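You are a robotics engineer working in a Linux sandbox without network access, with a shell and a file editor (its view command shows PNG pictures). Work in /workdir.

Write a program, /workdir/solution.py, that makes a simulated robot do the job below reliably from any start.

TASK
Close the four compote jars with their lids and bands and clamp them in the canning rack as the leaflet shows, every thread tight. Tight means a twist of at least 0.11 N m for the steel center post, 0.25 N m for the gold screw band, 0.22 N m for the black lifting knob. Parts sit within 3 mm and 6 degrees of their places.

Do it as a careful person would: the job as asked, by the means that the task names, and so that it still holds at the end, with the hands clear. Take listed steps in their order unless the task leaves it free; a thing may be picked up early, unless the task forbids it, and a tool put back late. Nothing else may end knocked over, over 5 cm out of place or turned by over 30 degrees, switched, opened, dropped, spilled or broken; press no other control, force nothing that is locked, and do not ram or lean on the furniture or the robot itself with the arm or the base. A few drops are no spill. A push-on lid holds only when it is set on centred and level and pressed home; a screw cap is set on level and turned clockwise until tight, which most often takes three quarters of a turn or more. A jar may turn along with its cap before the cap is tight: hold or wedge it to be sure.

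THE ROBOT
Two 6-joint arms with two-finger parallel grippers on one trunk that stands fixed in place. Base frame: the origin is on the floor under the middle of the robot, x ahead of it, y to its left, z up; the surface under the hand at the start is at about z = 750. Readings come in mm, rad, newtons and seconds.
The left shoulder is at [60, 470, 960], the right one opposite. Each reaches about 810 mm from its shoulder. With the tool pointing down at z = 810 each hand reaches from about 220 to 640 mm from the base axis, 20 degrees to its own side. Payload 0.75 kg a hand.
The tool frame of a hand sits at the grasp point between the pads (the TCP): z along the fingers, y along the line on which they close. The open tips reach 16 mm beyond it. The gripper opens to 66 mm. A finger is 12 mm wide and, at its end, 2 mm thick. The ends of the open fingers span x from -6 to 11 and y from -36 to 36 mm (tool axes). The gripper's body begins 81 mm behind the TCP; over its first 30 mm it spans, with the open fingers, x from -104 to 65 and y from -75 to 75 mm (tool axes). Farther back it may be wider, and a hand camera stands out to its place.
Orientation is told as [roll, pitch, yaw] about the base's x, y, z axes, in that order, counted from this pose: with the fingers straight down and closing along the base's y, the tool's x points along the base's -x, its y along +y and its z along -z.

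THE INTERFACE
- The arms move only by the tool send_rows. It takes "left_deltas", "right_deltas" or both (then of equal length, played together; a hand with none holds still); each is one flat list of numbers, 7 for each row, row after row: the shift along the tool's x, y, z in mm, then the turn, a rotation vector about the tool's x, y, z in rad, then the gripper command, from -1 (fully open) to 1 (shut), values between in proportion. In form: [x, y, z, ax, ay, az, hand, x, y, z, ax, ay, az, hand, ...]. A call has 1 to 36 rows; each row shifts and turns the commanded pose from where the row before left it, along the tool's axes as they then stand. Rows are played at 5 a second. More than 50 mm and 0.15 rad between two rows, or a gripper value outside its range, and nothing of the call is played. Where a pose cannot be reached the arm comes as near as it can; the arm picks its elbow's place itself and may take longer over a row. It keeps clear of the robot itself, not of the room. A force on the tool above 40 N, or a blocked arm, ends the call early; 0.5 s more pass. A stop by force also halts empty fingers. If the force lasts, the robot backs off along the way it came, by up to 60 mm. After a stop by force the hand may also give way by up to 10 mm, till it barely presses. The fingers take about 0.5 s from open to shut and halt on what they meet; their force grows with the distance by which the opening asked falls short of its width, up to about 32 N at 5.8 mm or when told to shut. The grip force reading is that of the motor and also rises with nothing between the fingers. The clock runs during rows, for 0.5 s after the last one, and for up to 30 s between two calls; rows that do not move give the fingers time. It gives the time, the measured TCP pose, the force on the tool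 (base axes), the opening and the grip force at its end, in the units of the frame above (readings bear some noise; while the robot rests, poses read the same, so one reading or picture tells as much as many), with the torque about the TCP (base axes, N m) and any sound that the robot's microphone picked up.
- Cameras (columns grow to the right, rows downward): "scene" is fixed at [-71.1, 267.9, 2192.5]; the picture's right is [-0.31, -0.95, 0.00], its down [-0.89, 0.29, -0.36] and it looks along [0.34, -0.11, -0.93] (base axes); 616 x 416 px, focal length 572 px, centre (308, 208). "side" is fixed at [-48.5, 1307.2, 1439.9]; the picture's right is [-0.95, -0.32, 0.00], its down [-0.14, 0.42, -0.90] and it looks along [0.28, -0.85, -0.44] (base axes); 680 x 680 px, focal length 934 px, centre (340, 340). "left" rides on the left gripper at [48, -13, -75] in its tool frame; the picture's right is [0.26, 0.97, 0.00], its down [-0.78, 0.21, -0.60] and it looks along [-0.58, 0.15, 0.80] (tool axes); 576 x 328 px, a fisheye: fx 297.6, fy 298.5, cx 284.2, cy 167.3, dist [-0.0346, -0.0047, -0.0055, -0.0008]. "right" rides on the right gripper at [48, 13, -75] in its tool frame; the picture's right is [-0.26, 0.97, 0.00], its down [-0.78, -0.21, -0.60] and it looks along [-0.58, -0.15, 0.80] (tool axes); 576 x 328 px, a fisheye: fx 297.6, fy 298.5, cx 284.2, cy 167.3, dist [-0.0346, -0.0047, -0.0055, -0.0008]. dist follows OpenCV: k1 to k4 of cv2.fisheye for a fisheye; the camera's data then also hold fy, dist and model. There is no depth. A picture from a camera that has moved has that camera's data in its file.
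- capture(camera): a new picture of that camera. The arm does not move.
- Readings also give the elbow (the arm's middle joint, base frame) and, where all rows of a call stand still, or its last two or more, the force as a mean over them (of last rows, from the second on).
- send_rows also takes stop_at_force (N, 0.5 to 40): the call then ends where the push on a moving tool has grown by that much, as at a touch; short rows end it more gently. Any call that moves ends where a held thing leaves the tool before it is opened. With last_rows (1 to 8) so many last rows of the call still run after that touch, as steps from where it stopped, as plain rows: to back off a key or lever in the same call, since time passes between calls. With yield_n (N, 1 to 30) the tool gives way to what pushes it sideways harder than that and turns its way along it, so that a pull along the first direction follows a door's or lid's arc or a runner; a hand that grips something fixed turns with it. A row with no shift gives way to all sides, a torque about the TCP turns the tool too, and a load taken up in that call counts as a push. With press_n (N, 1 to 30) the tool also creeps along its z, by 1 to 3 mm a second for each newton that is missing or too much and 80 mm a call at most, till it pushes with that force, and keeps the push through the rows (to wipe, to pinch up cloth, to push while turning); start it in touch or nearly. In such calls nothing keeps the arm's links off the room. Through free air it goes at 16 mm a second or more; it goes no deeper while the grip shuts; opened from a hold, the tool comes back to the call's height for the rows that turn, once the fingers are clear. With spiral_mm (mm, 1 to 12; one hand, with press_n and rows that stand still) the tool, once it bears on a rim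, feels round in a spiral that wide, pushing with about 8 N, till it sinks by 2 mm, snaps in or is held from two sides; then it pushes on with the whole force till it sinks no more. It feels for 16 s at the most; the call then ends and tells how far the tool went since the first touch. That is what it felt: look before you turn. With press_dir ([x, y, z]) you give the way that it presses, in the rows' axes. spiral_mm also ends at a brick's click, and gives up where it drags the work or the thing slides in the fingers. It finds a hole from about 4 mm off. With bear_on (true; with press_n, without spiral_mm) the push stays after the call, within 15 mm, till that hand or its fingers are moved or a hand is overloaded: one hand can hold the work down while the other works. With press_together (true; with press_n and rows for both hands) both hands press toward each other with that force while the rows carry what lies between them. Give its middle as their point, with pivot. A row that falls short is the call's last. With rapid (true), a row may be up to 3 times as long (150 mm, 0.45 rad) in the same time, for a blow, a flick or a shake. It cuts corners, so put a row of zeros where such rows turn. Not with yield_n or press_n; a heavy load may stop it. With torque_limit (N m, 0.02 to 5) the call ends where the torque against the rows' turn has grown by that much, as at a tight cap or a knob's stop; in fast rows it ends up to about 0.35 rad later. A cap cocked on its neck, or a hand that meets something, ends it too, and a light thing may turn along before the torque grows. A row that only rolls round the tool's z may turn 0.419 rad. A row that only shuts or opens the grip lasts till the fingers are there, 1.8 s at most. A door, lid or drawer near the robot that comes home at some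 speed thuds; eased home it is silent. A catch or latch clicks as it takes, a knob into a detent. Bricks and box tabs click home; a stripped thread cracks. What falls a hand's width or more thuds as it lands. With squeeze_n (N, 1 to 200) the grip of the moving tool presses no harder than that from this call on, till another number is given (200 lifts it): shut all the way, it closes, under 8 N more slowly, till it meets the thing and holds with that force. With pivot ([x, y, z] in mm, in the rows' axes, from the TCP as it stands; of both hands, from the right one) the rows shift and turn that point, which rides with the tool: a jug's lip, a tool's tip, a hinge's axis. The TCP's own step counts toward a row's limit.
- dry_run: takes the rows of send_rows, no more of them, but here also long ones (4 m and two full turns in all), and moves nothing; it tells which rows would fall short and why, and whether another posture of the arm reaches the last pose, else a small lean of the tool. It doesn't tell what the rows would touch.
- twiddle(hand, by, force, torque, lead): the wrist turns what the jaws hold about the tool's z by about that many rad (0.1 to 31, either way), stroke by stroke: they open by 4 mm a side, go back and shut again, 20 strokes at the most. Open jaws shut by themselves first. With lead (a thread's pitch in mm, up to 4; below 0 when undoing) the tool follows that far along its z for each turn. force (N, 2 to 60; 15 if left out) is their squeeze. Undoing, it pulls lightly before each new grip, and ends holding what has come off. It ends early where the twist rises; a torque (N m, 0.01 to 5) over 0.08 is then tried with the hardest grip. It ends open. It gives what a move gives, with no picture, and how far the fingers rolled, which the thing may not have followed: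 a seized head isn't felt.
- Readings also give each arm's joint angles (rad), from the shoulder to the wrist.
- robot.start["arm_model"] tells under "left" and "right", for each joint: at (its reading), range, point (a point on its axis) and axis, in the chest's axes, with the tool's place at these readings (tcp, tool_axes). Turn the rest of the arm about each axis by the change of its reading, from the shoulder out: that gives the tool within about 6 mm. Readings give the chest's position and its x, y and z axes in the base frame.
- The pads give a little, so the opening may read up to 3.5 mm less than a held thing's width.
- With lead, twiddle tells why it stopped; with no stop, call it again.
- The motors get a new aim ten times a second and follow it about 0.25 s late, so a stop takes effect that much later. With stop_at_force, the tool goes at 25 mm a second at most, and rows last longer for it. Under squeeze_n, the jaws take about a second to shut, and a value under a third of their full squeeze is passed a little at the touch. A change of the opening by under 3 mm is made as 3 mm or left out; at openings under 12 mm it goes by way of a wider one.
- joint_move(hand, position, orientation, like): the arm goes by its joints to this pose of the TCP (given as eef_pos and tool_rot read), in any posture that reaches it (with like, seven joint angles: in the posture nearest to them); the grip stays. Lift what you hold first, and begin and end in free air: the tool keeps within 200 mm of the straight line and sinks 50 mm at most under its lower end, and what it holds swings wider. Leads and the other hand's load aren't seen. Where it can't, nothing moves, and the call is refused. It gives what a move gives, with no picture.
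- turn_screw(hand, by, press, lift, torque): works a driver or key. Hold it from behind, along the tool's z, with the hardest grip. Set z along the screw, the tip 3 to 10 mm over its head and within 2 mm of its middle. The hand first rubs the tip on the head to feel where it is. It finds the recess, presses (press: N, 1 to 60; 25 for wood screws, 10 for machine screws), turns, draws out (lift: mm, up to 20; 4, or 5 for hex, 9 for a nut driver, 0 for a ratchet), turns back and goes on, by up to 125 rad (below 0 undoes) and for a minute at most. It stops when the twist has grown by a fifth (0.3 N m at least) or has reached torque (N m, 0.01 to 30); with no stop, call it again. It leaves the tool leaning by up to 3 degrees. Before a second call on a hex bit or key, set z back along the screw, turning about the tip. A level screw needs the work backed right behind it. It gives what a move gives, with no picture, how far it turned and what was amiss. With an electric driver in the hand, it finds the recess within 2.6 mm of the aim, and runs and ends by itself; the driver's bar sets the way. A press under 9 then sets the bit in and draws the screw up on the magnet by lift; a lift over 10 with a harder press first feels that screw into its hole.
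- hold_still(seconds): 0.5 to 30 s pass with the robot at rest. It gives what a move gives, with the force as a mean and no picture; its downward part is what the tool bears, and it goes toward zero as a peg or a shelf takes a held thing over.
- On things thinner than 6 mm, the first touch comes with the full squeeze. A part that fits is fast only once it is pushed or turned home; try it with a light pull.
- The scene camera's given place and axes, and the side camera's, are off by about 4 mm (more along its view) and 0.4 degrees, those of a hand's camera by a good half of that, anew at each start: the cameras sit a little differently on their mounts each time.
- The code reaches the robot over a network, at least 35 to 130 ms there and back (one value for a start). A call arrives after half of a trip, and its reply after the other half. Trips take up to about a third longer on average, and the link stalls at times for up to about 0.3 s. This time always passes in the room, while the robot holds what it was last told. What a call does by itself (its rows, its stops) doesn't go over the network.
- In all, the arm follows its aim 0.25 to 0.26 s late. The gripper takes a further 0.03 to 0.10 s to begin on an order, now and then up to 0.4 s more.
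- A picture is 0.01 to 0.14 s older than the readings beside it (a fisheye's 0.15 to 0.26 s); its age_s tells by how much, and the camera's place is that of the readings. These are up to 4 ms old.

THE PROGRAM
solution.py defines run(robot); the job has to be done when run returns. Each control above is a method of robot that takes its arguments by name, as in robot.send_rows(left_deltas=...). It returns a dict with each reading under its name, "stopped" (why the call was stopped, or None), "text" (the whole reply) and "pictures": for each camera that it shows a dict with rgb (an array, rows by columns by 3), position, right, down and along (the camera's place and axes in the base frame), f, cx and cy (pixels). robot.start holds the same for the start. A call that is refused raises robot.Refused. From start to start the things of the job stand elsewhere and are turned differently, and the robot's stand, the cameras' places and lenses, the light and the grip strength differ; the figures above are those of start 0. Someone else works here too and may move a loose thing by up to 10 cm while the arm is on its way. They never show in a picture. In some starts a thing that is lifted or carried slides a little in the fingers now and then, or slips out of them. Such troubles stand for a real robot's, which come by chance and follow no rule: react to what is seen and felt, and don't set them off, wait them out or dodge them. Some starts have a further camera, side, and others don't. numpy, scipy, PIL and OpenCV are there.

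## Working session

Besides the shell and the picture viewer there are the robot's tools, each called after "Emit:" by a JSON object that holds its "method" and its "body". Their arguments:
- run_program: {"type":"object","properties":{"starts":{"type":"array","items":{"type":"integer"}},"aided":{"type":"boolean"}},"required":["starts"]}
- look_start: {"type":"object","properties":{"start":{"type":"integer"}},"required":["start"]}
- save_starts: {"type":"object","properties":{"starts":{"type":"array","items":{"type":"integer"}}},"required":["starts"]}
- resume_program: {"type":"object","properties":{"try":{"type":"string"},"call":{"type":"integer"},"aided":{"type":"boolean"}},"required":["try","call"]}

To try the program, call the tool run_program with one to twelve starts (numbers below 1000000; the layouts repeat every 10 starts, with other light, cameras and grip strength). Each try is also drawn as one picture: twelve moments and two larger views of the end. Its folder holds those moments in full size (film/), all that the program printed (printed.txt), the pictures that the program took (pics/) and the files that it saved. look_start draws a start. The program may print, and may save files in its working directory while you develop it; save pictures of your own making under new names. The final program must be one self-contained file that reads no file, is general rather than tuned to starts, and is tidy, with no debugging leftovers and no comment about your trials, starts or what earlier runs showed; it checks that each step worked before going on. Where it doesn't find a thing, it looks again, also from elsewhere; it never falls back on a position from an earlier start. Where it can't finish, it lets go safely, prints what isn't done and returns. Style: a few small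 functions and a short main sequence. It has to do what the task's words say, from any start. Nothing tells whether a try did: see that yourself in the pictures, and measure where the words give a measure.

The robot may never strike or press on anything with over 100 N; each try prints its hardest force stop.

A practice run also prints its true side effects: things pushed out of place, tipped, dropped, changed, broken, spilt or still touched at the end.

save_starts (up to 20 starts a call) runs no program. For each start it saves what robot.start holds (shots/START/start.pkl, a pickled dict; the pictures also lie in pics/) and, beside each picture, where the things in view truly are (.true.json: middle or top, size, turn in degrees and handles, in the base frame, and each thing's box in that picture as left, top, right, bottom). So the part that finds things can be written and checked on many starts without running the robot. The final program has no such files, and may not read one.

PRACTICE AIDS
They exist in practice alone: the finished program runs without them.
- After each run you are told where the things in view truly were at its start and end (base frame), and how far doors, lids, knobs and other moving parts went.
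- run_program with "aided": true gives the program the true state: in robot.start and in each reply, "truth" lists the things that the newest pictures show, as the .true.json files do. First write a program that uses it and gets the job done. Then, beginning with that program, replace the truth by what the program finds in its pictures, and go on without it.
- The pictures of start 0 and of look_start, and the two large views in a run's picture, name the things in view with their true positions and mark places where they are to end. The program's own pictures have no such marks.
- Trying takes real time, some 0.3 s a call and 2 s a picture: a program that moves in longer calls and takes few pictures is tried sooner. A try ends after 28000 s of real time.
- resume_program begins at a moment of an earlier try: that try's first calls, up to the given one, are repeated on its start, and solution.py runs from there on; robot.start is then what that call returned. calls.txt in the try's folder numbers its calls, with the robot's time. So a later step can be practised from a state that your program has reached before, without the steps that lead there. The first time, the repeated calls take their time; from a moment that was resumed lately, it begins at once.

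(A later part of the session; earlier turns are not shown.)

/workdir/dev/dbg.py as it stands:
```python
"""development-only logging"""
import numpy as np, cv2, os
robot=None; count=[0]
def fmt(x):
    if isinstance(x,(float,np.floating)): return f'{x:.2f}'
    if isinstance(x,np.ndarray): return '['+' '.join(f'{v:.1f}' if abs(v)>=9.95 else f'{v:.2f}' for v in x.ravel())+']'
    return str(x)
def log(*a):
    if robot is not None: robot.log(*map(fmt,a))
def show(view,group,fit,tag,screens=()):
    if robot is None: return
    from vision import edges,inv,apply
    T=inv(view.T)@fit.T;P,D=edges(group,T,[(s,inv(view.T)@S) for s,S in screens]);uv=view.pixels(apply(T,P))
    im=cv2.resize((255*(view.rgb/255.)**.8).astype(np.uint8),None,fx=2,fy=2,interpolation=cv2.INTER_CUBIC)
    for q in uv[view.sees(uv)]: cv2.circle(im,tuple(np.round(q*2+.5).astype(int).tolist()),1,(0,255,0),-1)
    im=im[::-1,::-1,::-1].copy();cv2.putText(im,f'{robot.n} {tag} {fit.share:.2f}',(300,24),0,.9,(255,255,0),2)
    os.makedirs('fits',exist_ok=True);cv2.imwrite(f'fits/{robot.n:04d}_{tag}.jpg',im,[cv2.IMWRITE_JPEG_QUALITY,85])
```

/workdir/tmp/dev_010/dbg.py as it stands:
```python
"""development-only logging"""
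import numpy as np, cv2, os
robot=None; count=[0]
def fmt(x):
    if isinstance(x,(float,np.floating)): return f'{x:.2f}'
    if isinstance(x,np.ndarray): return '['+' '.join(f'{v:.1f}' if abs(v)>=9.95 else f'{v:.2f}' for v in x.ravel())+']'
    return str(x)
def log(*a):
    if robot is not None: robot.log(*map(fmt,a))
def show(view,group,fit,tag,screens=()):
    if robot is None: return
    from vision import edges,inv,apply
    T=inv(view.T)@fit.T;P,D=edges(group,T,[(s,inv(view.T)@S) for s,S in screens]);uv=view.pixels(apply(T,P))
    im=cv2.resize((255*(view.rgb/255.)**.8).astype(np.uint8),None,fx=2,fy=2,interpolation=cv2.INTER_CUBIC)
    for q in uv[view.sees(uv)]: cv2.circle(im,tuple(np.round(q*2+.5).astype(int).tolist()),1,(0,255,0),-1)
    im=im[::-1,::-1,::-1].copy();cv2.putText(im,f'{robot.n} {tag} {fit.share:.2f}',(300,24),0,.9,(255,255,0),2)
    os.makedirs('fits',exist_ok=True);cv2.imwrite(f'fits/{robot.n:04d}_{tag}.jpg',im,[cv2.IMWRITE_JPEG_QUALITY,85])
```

```bash
cd /workdir; ls dev; wc -l dev/*.py solution.py; cat solution.py
```

```text
__pycache__
dbg.py
fm.py
hand.py
job.py
kin.py
mont.py
motion.py
motion_old.py
off.py
parts.py
rec.py
state.py
survey.py
views.py
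vis.py
vision.py
xlib.py
   17 dev/dbg.py
    5 dev/fm.py
  186 dev/hand.py
  453 dev/job.py
   32 dev/kin.py
   19 dev/mont.py
  250 dev/motion.py
  132 dev/motion_old.py
   25 dev/off.py
   64 dev/parts.py
   26 dev/rec.py
   16 dev/state.py
   76 dev/survey.py
   20 dev/views.py
   63 dev/vis.py
  212 dev/vision.py
   90 dev/xlib.py
   14 solution.py
 1700 total
import sys; sys.path.insert(0,'/workdir/dev')
from job import *; from rec import *; import dbg, traceback, state
def run(robot):
    robot=dbg.robot=Rec(robot)
    try: main(robot)
    except Exception: log(traceback.format_exc()); print(traceback.format_exc()[-200:])
def main(robot):
    job=Job(robot);job.prepare();state.save(job,robot,'prepared')
    job.bring_rack()
    for name in ('post','plate','collar','knob'):
        state.save(job,robot,name)
        job.fit(name)
    for h in job.hands: h.park(job.around())
    log('=== done')
```

```bash
cd /workdir; cat dev/motion.py dev/vision.py
```

```text
import numpy as np, cv2
from scipy.spatial.transform import Rotation
from dbg import log, show

UPPER_ARM = np.array([59.5, 0.0, 300.0])
FOREARM, HAND, REACH = 300.0, 199.8, 597.0
JOINT_LOW = np.array([-2.9, -1.7, 0.42, -2.2, 0.25, -2.85])
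JOINT_HIGH = np.array([2.9, 1.15, 2.95, 2.2, 2.12, 2.85])
STIFFNESS = 120e3  # of a joint, N mm/rad
DOWN = np.diag([-1.0, 1.0, -1.0])

def rot(v):
    return cv2.Rodrigues(np.asarray(v, float))[0]
def rotvec(R):
    return Rotation.from_matrix(R).as_rotvec()
def rot_y(a):
    return rot([0, a, 0])
def rot_z(a):
    return rot([0, 0, a])
def pose(p=(0, 0, 0), R=np.eye(3)):
    T = np.eye(4)
    T[:3, :3], T[:3, 3] = R, p
    return T
inv, norm = np.linalg.inv, np.linalg.norm
def wrap(a, period=2*np.pi):
    return (a + period/2) % period - period/2

def unit(v):
    return v/(norm(v, axis=-1, keepdims=True) + 1e-12)
def apply(T, P):
    return np.asarray(P) @ T[:3, :3].T + T[:3, 3]
def nudge(d):
    return pose(d[:3], rot(d[3:]))
def offset(T):
    return np.r_[T[:3, 3], rotvec(T[:3, :3])]
def lift(T, height):
    return pose([0, 0, height]) @ T
def swing(a, b):
    """Rotation vector that takes direction a to direction b."""
    axis = np.cross(a, b)
    return unit(axis)*np.arctan2(norm(axis), np.dot(a, b))

class Arm:
    """One arm, steered joint by joint so that sag and friction can be made up for."""

    def __init__(self, robot, side):
        self.robot, self.side = robot, side
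        chest = np.round(robot.start['chest position'])
        self.shoulder = chest + robot.start['arm_model'][side]['point'][1]
        self.error = np.zeros(6)
        self.lead = np.radians([[-0.2, -1.5, -0.4, -0.03, -0.08, -0.08], [0.2, 0.3, 0.9, 0.03, 0.08, 0.08]])
        self.grip, self.aim = -1.0, None
        self.note(robot.start)

    def forearm(self, q):
        upper = rot_z(q[0]) @ rot_y(q[1])
        R = upper @ rot_y(q[2])
        return R, self.shoulder + upper @ UPPER_ARM + R[:, 2]*FOREARM

    def forward(self, q):
        R, wrist = self.forearm(q)
        R = R @ rot_z(q[3]) @ rot_y(q[4]) @ rot_z(q[5])
        return pose(wrist + R[:, 2]*HAND, R)

    def jacobian(self, q):
        back = inv(self.forward(q))
        return np.array([offset(back @ self.forward(q + d)) for d in np.eye(6)*1e-4]).T*1e4

    def with_wrist(self, q, R):
        M = self.forearm(q)[0].T @ R
        return np.r_[q[:3], np.arctan2(M[1, 2], M[0, 2]), np.arccos(M[2, 2]), np.arctan2(M[2, 1], -M[2, 0])]

    def inverse(self, T):
        w = T[:3, 3] - T[:3, 2]*HAND - self.shoulder
        a, crook = norm(UPPER_ARM), np.arctan2(UPPER_ARM[0], UPPER_ARM[2])
        bend = np.arccos(np.clip((w @ w - a*a - FOREARM**2)/(2*a*FOREARM), -1, 1))
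        tip = np.arctan2(norm(w[:2]), w[2]) - np.arctan2(FOREARM*np.sin(bend), a + FOREARM*np.cos(bend))
        return self.with_wrist([np.arctan2(w[1], w[0]), tip - crook, bend + crook], T[:3, :3])

    def allows(self, T):
        q = self.inverse(T)
        return bool(np.all(q > JOINT_LOW) and np.all(q < JOINT_HIGH))

    def within_reach(self, T):
        """The pose, leant outward as far as it takes to reach it."""
        d = T[:3, 3] - self.shoulder
        turn = swing(T[:3, 2], d)
        most = np.arccos(np.clip((d @ d + HAND**2 - REACH**2)/(2*HAND*norm(d)), -1, 1))
        return pose(T[:3, 3], rot(unit(turn)*max(norm(turn) - most, 0)) @ T[:3, :3])

    def upright(self, p, spin=0.0):
        """Fingers down at p; with no spin the camera is on the side of the shoulder."""
        d = np.asarray(p) - self.shoulder
        return pose(p, rot_z(np.arctan2(d[1], d[0]) + spin) @ DOWN)

    def note(self, reply):
        get = lambda name: reply[f'{self.side}_{name}']
        self.reply = reply
        q = np.delete(get('joint angles'), 2)*([-1, 1, 1, -1, 1, -1] if self.side == 'left' else 1)
        told = pose(get('eef_pos'), Rotation.from_euler('xyz', get('tool_rot')).as_matrix() @ DOWN)
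        weight = np.array([0.005]*3 + [0.6]*3)
        J = self.jacobian(q)*weight[:, None]
        self.read = q + np.linalg.solve(J.T @ J + np.eye(6), J.T @ (offset(inv(self.forward(q)) @ told)*weight))
        self.gap, self.force, self.moment = get('finger_gap'), np.array(get('force')), np.array(get('moment'))

    @property
    def q(self):
        return self.read + self.error

    @property
    def tool(self):
        return self.forward(self.q)

    @property
    def lever(self):
        return norm((self.tool[:3, 3] - self.shoulder)[:2])

    def play(self, aims, rest=1, **options):
        """Send joint aims as rows; False if the robot stopped on the way."""
        if self.aim is None:
            self.aim, T = self.read, self.forward(self.read)
            self.note(self.robot.joint_move(hand=self.side, position=T[:3, 3].tolist(), like=self.reply[self.side + '_joint angles'],
                                            orientation=Rotation.from_matrix(T[:3, :3] @ DOWN).as_euler('xyz').tolist()))
        rows = []
        for aim in aims:
            D = offset(inv(self.forward(self.aim)) @ self.forward(aim))
            rolls_only = np.array_equal(aim[:5], self.aim[:5])
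            n = int(1 + max(norm(D[:3])/42, 0 if rolls_only else norm(D[3:])/0.13, np.abs(aim - self.aim).max()/0.3))
            poses = [self.forward(q) for q in np.linspace(self.aim, aim, n + 1)]
            rows += [[*offset(inv(A) @ B), self.grip] for A, B in zip(poses, poses[1:])]
            self.aim = aim
        rows += [[0.0]*6 + [self.grip]]*rest
        for i in range(0, len(rows), 36):
            self.note(self.robot.send_rows(**{self.side + '_deltas': np.ravel(rows[i:i + 36]).tolist()}, **options))
            if self.reply['stopped']:
                self.aim = None
                return False
        return True

    def follow(self, path, free=True, **options):
        """Go through joint targets, each joint led by its friction; in free air that lead is learnt."""
        aim = self.read if self.aim is None else self.aim
        aims, last, way, joints = [], self.q, np.full(6, -1), np.arange(6)
        for q in path:
            moves = np.abs(q - last) > 6e-4
            way, last = np.where(moves, q > last, way), np.where(moves, q, last)
            aim = np.where(moves, q - self.error + self.lead[way, joints], aim)
            aims.append(aim)
        if not self.play(aims, **options):
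            return False
        if free:
            change = ((self.aim - self.read).clip(-0.06, 0.06) - self.lead[way, joints])*(way >= 0)
            self.lead[way[:3], joints[:3]] += change[:3]
            self.lead[:, 3:] += 0.6*change[3:]
        return True

    def line(self, A, B, step=30):
        """Poses from A to B, straight but for the swing about the shoulder."""
        def split(T):
            d = T[:3, 3] - self.shoulder
            azimuth = np.arctan2(d[1], d[0])
            R = rot_z(-azimuth) @ T[:3, :3] @ DOWN
            lean = swing([0, 0, 1], R[:, 2])
            return np.array([azimuth, norm(d[:2]), d[2], lean[0], lean[1], rotvec(rot(-lean) @ R)[2]])
        a, b = split(A), split(B)
        n = int(1 + max(norm(B[:3, 3] - A[:3, 3])/step, norm(b[3:] - a[3:])/0.11))
        return [self.within_reach(pose(self.shoulder + rot_z(c[0]) @ [c[1], 0, c[2]],
                                       rot_z(c[0]) @ rot([c[3], c[4], 0]) @ rot_z(c[5]) @ DOWN))
                for c in np.linspace(a, b, n + 1)[1:]]

    def go(self, *stops, step=30, **options):
        """Pass through the stops, pausing at each so that no corner is cut."""
        poses = [T for A, B in zip((self.tool, *stops), stops) for T in self.line(A, B, step) + [self.within_reach(B)]][:-1]
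        return self.follow([self.inverse(T).clip(JOINT_LOW, JOINT_HIGH) for T in poses], **options)

    def solve(self, T, depth, slack):
        """Joint angles that put the point at depth along the tool where it is at T, the wrist making up for small errors of waist and elbow."""
        now, T = self.q, self.within_reach(T)
        q, point = self.inverse(T), apply(T, [0, 0, depth])
        if abs(q[2] - now[2])*FOREARM*np.sin(now[2]/2 - 0.1) < slack:
            q[1:3] += np.array([0.495, -1])*(q[2] - now[2])
        if abs(q[0] - now[0]) < 0.003:
            q[0] = now[0]
        for _ in range(3):
            q = self.with_wrist(q, rot(swing(T[:3, 2], point - self.forearm(q)[1])) @ T[:3, :3])
            q[1] += (apply(self.forward(q), [0, 0, depth]) - point)[2]/self.lever
        return q.clip(JOINT_LOW - 0.05, JOINT_HIGH + 0.05)

    def step(self, T, depth=12.0):
        """A short move that may meet resistance."""
        self.follow(np.linspace(self.q, self.solve(T, depth, 3.5), 3)[1:], free=False)

    def sink(self, height):
        """Lower the hand with the shoulder alone, which keeps it best in line."""
        self.follow([self.q + [0, k*height/self.lever, 0, 0, 0, 0] for k in (0.5, 1)], free=False)

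    def settle(self, T, depth=12.0, within=0.7, short=(-1.3, 1.3)):
        """Line the point at depth along the tool up with where it is at T, so far short of it that sinking would get it there."""
        T = self.within_reach(T)
        for _ in range(12):
            now, q = self.q, self.solve(T, depth, 2.2)
            ahead = inv(T) @ self.forward([now[0], q[1], *now[2:]])
            high_enough = short[0] < (q[1] - now[1])*self.lever < short[1]
            if high_enough and norm(apply(ahead, [0, 0, depth])[:2]) < within and norm(offset(ahead)[3:]) < 0.028:
                log('    settled', _)
                return True
            q[1] = now[1] if high_enough else q[1] - np.mean(short)/self.lever
            move = (q - now)*(np.abs(q - now) > [0, 0, 0, within/330, within/330, 0.014])
            run_up = -np.sign(move)*(np.abs(move) < 0.008)*[0, 0, 0, 0.008, 0.008, 0]  # the wrist sticks on shorter moves
            n = int(1 + norm(self.forward(q)[:3, 3] - self.tool[:3, 3])/6)
            if not self.follow([now + run_up]*2*bool(run_up.any()) + list(np.linspace(now + run_up, now + move, n + 1)[1:])):
                break
        log('    settled not')
        return False

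    def press(self, newtons):
        """Lean along the tool's z with at least that force."""
        aim = (self.read if self.aim is None else self.aim).copy()
        aim[1:3] = (self.read + self.lead[1] + self.jacobian(self.read)[2]*newtons/STIFFNESS)[1:3]
        self.play([aim])

    def relax(self):
        """Take the load off all joints, so that the arm stays put when the fingers open."""
        self.play([self.read + self.lead.mean(0)*[0, 1, 1, 0, 1, 0]], rest=0)

    def roll(self, angles, **options):
        aim = self.read if self.aim is None else self.aim
        self.play([aim + [0, 0, 0, 0, 0, a] for a in angles], rest=0, **options)
        log('    roll', self.read[5], -self.moment @ self.forward(self.read)[:3, 2], 'p', self.tool[:3, 3], self.reply['stopped'])
        return -self.moment @ self.forward(self.read)[:3, 2]

    def twist(self, end, torque):
        """Roll clockwise, to about that joint angle at most; True once the held thing resists with well over that torque."""
        felt, firm = self.roll(np.arange(0.1, end - self.read[5], 0.1), torque_limit=0.13), 0
        for _ in range(40):
            if self.read[5] > min(end + (0.25 if felt > 0.13 else -0.15), JOINT_HIGH[5]):
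                break
            felt = self.roll([0.2 if felt < 0.1 and self.reply['stopped'] is None else 0.05])
            firm = (firm + 1)*(felt > 1.1*torque + 0.08)
            if firm > 2 or firm > 1 and felt > 1.3*torque + 0.1:
                return True
        return False

    def open(self, gap=66.0):
        self.grip = float(np.clip(1 - gap/33, -1, 1))
        self.play([], rest=2)

    def shut(self):
        self.grip = 1.0
        self.play([], rest=3)
from motion import *
from collections import namedtuple

def slopes(rgb):
    tone = cv2.GaussianBlur(np.sqrt(rgb + np.float32(8))*20, (0, 0), 0.8)
    return [cv2.Sobel(tone, cv2.CV_32F, *d, scale=1/8) for d in ((1, 0), (0, 1))]

def edge_maps(slope):
    """Edge strength, from 0 to 1, across each of eight directions."""
    xx, xy, yy = ((slope[i]*slope[j]).sum(2) for i, j in ((0, 0), (0, 1), (1, 1)))
    across = [np.sqrt(np.abs(np.cos(a)**2*xx + np.sin(2*a)*xy + np.sin(a)**2*yy)) for a in np.arange(8)*np.pi/8]
    return [cv2.GaussianBlur((np.maximum(e - across[k - 4], 0)/(e + 8)).astype(np.float32), (0, 0), 0.8) for k, e in enumerate(across)]

def colours(rgb):
    """Red over green, green over blue and brightness, all as logarithms."""
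    L = np.log(rgb + np.float32(12))
    return np.stack([L[..., 0] - L[..., 1], L[..., 1] - L[..., 2], L.mean(-1)], -1)

class View:
    def __init__(self, picture):
        self.rgb = picture['rgb']
        axes = np.array([picture['right'], picture['down'], picture['along']]).T
        self.T = pose(picture['position'], Rotation.from_matrix(axes).as_matrix())
        self.focal = np.array([picture['f'], picture.get('fy', picture['f'])])
        self.dist = picture.get('dist')
        self.centre = np.array([picture['cx'], picture['cy']]) - (0.5 if self.dist is None else 0)
        self.size = np.array(self.rgb.shape[1::-1])
        self.free = np.zeros(self.rgb.shape[:2], np.uint8)
        self.free[3:-3, 3:-3] = 1
        if self.dist is not None:
            v, u = np.indices(self.free.shape)
            self.free[np.hypot(u - self.centre[0], v - self.centre[1]) > 0.985*self.focal[0]] = 0
        self.slope = slopes(self.rgb)
        self.edge_maps = edge_maps(self.slope)

    def pixels(self, X):
        if self.dist is None:
            return X[..., :2]/X[..., 2:]*self.focal + self.centre
        r = np.hypot(X[..., 0], X[..., 1]) + 1e-9
        angle = np.minimum(np.arctan2(r, X[..., 2]), 1.5)
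        bent = angle*np.polyval([*self.dist[::-1], 1], angle**2)
        return X[..., :2]*(bent/r)[..., None]*self.focal + self.centre

    def rays(self, uv):
        d = (np.asarray(uv, float) - self.centre)/self.focal
        if self.dist is None:
            return unit(np.concatenate([d, np.ones_like(d[..., :1])], -1))
        bent = angle = norm(d, axis=-1, keepdims=True) + 1e-9
        for _ in range(8):
            angle = bent/np.polyval([*self.dist[::-1], 1], angle**2)
        return np.concatenate([d*np.sin(angle)/bent, np.cos(angle)], -1)

    def sample(self, image, uv, blend=cv2.INTER_LINEAR):
        flat = np.asarray(uv, np.float32).reshape(-1, 2)
        n = len(flat)
        flat = np.concatenate([flat, np.zeros((-n % 512 + 512, 2), np.float32)]).reshape(-1, 512, 2)
        out = cv2.remap(image, flat, None, blend)
        return out.reshape((-1,) + image.shape[2:])[:n].reshape(np.shape(uv)[:-1] + image.shape[2:])

    def sees(self, uv):
        return self.sample(self.free, uv, cv2.INTER_NEAREST) > 0

    def trace(self, X, D):
        """Pixels and picture normals of edge points X with directions D (camera frame)."""
        uv = self.pixels(X)
        return uv, unit(self.pixels(X + 0.05*D) - uv)[:, ::-1]*[1, -1]

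    def match(self, uv, normal, span):
        """Offset along each normal to the likeliest edge, and that edge's strength."""
        steps = np.arange(-span - 0.5, span + 0.51, 0.5)
        tangent = normal[:, ::-1]*[1, -1]
        at = uv[:, None, None] + normal[:, None, None]*steps[:, None, None] + tangent[:, None, None]*np.array([-1., 0, 1])[:, None]
        gx, gy = (self.sample(g, at).mean(2) for g in self.slope)
        power = norm(gx*normal[:, None, :1] + gy*normal[:, None, 1:], axis=2)
        cross = norm(gx*tangent[:, None, :1] + gy*tangent[:, None, 1:], axis=2)
        a, b, c = power[:, :-2], power[:, 1:-1], power[:, 2:]
        worth = ((b >= a) & (b > c) & (b > 2*cross[:, 1:-1]))*b/(b + 8)
        i = (worth*np.exp(-0.7*(steps[1:-1]/span)**2)).argmax(1)
        k = np.arange(len(uv))
        a, b, c = a[k, i], b[k, i], c[k, i]
        return steps[1:-1][i] + 0.25*np.clip((a - c)/np.minimum(a - 2*b + c, -1e-6), -1, 1), worth[k, i]

Solid = namedtuple('Solid', 'profile sides at turn notch', defaults=(0, (0, 0), 0, 0))
LOBE = [-0.13, 0.13, 0.29, 0.495]

def outline(solid, r):
    """Corners of a round, flat-sided or lobed solid's section, their neighbours and the normals of the sides between."""
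    n = solid.sides or 6*int(np.clip(r/2.2, 2, 16))
    a, radius = (np.arange(n) + 0.5)*2*np.pi/n, r/np.cos(np.pi/n)
    if solid.notch:
        a, radius = np.ravel(a[:, None] - np.pi/n + LOBE), r - np.tile([0, 0, 1, 1], n)*solid.notch
    A = np.c_[radius*np.cos(a + solid.turn), radius*np.sin(a + solid.turn), 0*a]
    B = np.roll(A, -1, 0)
    return A, B, unit(B - A)[:, [1, 0, 2]]*[1, -1, 0]

def solid_edges(solid, eye):
    """Points and directions of the rims, corners and outlines of a solid that face the eye."""
    r, z = np.array(solid.profile, float).T
    dr, dz, base = np.diff(r), np.diff(z), np.array([*solid.at, 0.0])
    P, D = [], []
    for k in range(len(r) - 1):
        if r[k] == 0:
            continue
        A, B, out = outline(solid, r[k])
        faces = lambda j: ((eye - base - A - [0, 0, z[k]])*(out*dz[j] - [0, 0, dr[j]])).sum(1) > 0
        if k:
            convex = dr[k - 1]*dz[k] - dz[k - 1]*dr[k] > 0
            keep, n = faces(k - 1) | faces(k) if convex else faces(k - 1) & faces(k), int(r[k]/2.2) if solid.sides == 6 else 1
            for t in (np.arange(n) + 0.5)/n:
                P.append((A + t*(B - A))[keep] + [0, 0, z[k]])
                D.append(unit(B - A)[keep])
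        if dz[k] > 5:
            shown, before = faces(k), np.roll(faces(k), 1)
            corners = A[(shown | before) & (norm(A, axis=1) > r[k] - 0.1) if solid.sides else shown != before]
            for h in np.arange(z[k] + 1.5, z[k + 1] - 1, 3):
                P.append(corners + [0, 0, h])
                D.append(0*corners + [0, 0, 1])
    return np.concatenate(P) + base, np.concatenate(D)

def hidden(shape, P, eye, margin=-0.5):
    """Which points P a shape hides from the eye (all in the shape's frame)."""
    out = np.zeros(len(P), bool)
    d = eye - P
    rise = np.where(np.abs(d[:, 2]) < 1e-6, 1e-6, d[:, 2])
    for solid in shape:
        for (r0, z0), (r1, z1) in zip(solid.profile, solid.profile[1:]):
            if z1 > z0:
                ends = np.sort([(z0 - min(margin, 0)/5 - P[:, 2])/rise, (z1 + min(margin, 0)/5 - P[:, 2])/rise], axis=0).clip(0, 1)
                flat = P[:, :2] - solid.at
                t = np.clip(-(flat*d[:, :2]).sum(1)/((d[:, :2]**2).sum(1) + 1e-9), *ends)
                near = flat + t[:, None]*d[:, :2]
                if solid.sides == 6:
                    a = solid.turn + np.arange(3)*np.pi/3
                    size = np.abs(near @ [np.cos(a), np.sin(a)]).max(1)
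                else:
                    size = norm(near, axis=1)
                out |= (ends[1] > ends[0]) & (size < min(r0, r1) + margin - (solid.notch if margin < 0 else 0))
    return out

def edges(group, T, screens=()):
    """Visible edges of a group of (shape, pose) that stands at T in the camera's frame; screens hide them."""
    eye = inv(T)[:3, 3]
    P, D = [], []
    for shape, S in group:
        for solid in shape:
            p, d = solid_edges(solid, apply(inv(S), eye))
            P.append(apply(S, p))
            D.append(d @ S[:3, :3].T)
    P, D = np.concatenate(P), np.concatenate(D)
    keep = np.ones(len(P), bool)
    for shape, S, margin in [(*g, -0.5) for g in group] + [(shape, inv(T) @ S, 2.0) for shape, S in screens]:
        keep &= ~hidden(shape, apply(inv(S), P), apply(inv(S), eye), margin)
    return P[keep], D[keep]

Fit = namedtuple('Fit', 'T share count spread')

def refine(view, model, T, prior, sigma, spans=(4, 3, 2, 1.5, 1.5)):
    """Move pose T (camera frame) till the edges of model(T) lie on the picture's."""
    stiff = 1/np.asarray(sigma, float)**2
    for span in spans:
        P, D = model(T)
        uv, normal = view.trace(apply(T, P), D @ T[:3, :3].T)
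        keep = view.sees(uv)
        if keep.sum() < 8:
            return Fit(T, 0.0, 0, np.asarray(sigma, float))
        P, uv, normal = P[keep], uv[keep], normal[keep]
        miss, worth = view.match(uv, normal, span)
        X = apply(T, P)
        G = np.stack([((view.pixels(X + 0.01*axis) - uv)*normal).sum(1)*100 for axis in T[:3, :3].T], 1)
        J = np.c_[G, np.cross(P, G)]
        step = np.zeros(6)
        for _ in range(4):
            left = miss - J @ step
            weight = worth/(1 + (left/(0.3*span))**2)**2*2
            H = J.T @ (J*weight[:, None]) + np.diag(stiff)
            step = np.linalg.solve(H, J.T @ (weight*miss) - stiff*offset(inv(prior) @ T))
        T = T @ nudge(step)
    good = (np.abs(left) < 0.7) & (worth > 0.2)
    return Fit(T, good.mean(), int(good.sum()), np.sqrt(np.diag(inv(H))))

def slide(view, model, T, reach):
    """Best place for the model's outline within reach (pixels): its score and the pose that puts it there."""
    P, D = model(T)
    uv, normal = view.trace(apply(T, P), D @ T[:3, :3].T)
    keep = view.sees(uv)
    if keep.sum() < 8:
        return 0.0, T
    bins = np.round(np.arctan2(normal[:, 1], normal[:, 0])*8/np.pi).astype(int) % 8
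    maps = [np.pad(np.where(view.free, m, 0.1), reach, constant_values=0.1) for m in view.edge_maps]
    total = sum(maps[b][v:v + 2*reach + 1, u:u + 2*reach + 1] for (u, v), b in zip(np.round(uv[keep]).astype(int), bins[keep]))
    best = np.array(np.unravel_index(total.argmax(), total.shape))[::-1] - reach
    middle = apply(T, P[keep].mean(0))
    shift = view.rays(view.pixels(middle) + best)*norm(middle) - middle
    return total.max()/(keep.sum() + 8), pose(shift) @ T

def search(view, group, guesses, sigma, reach=0, screens=()):
    """Fit a group to the picture from guesses at its pose (base frame), trying places within reach (pixels) of each."""
    back, eye = inv(view.T), view.T[:3, 3]
    screens = [(shape, back @ S) for shape, S in screens]
    model = lambda T: edges(group, T, screens)
    starts = []
    for W in guesses:
        score, T = slide(view, model, back @ W, reach) if reach else (0, back @ W)
        if reach:
            middle = edges(group, back @ W)[0].mean(0)
            was, now = apply(W, middle) - eye, apply(view.T @ T, middle) - eye
            T = back @ pose(now*was[2]/min(now[2], -1) - was) @ W
        starts.append((score, T))
    starts.sort(key=lambda start: -start[0])
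    fits = [refine(view, model, T, T, sigma, (6, 5, 4, 3, 3, 2, 2, 1.5)) for _, T in starts[:4]]
    best = max(fits, key=lambda fit: fit.share*fit.count/(fit.count + 20))
    return best._replace(T=view.T @ best.T)
```

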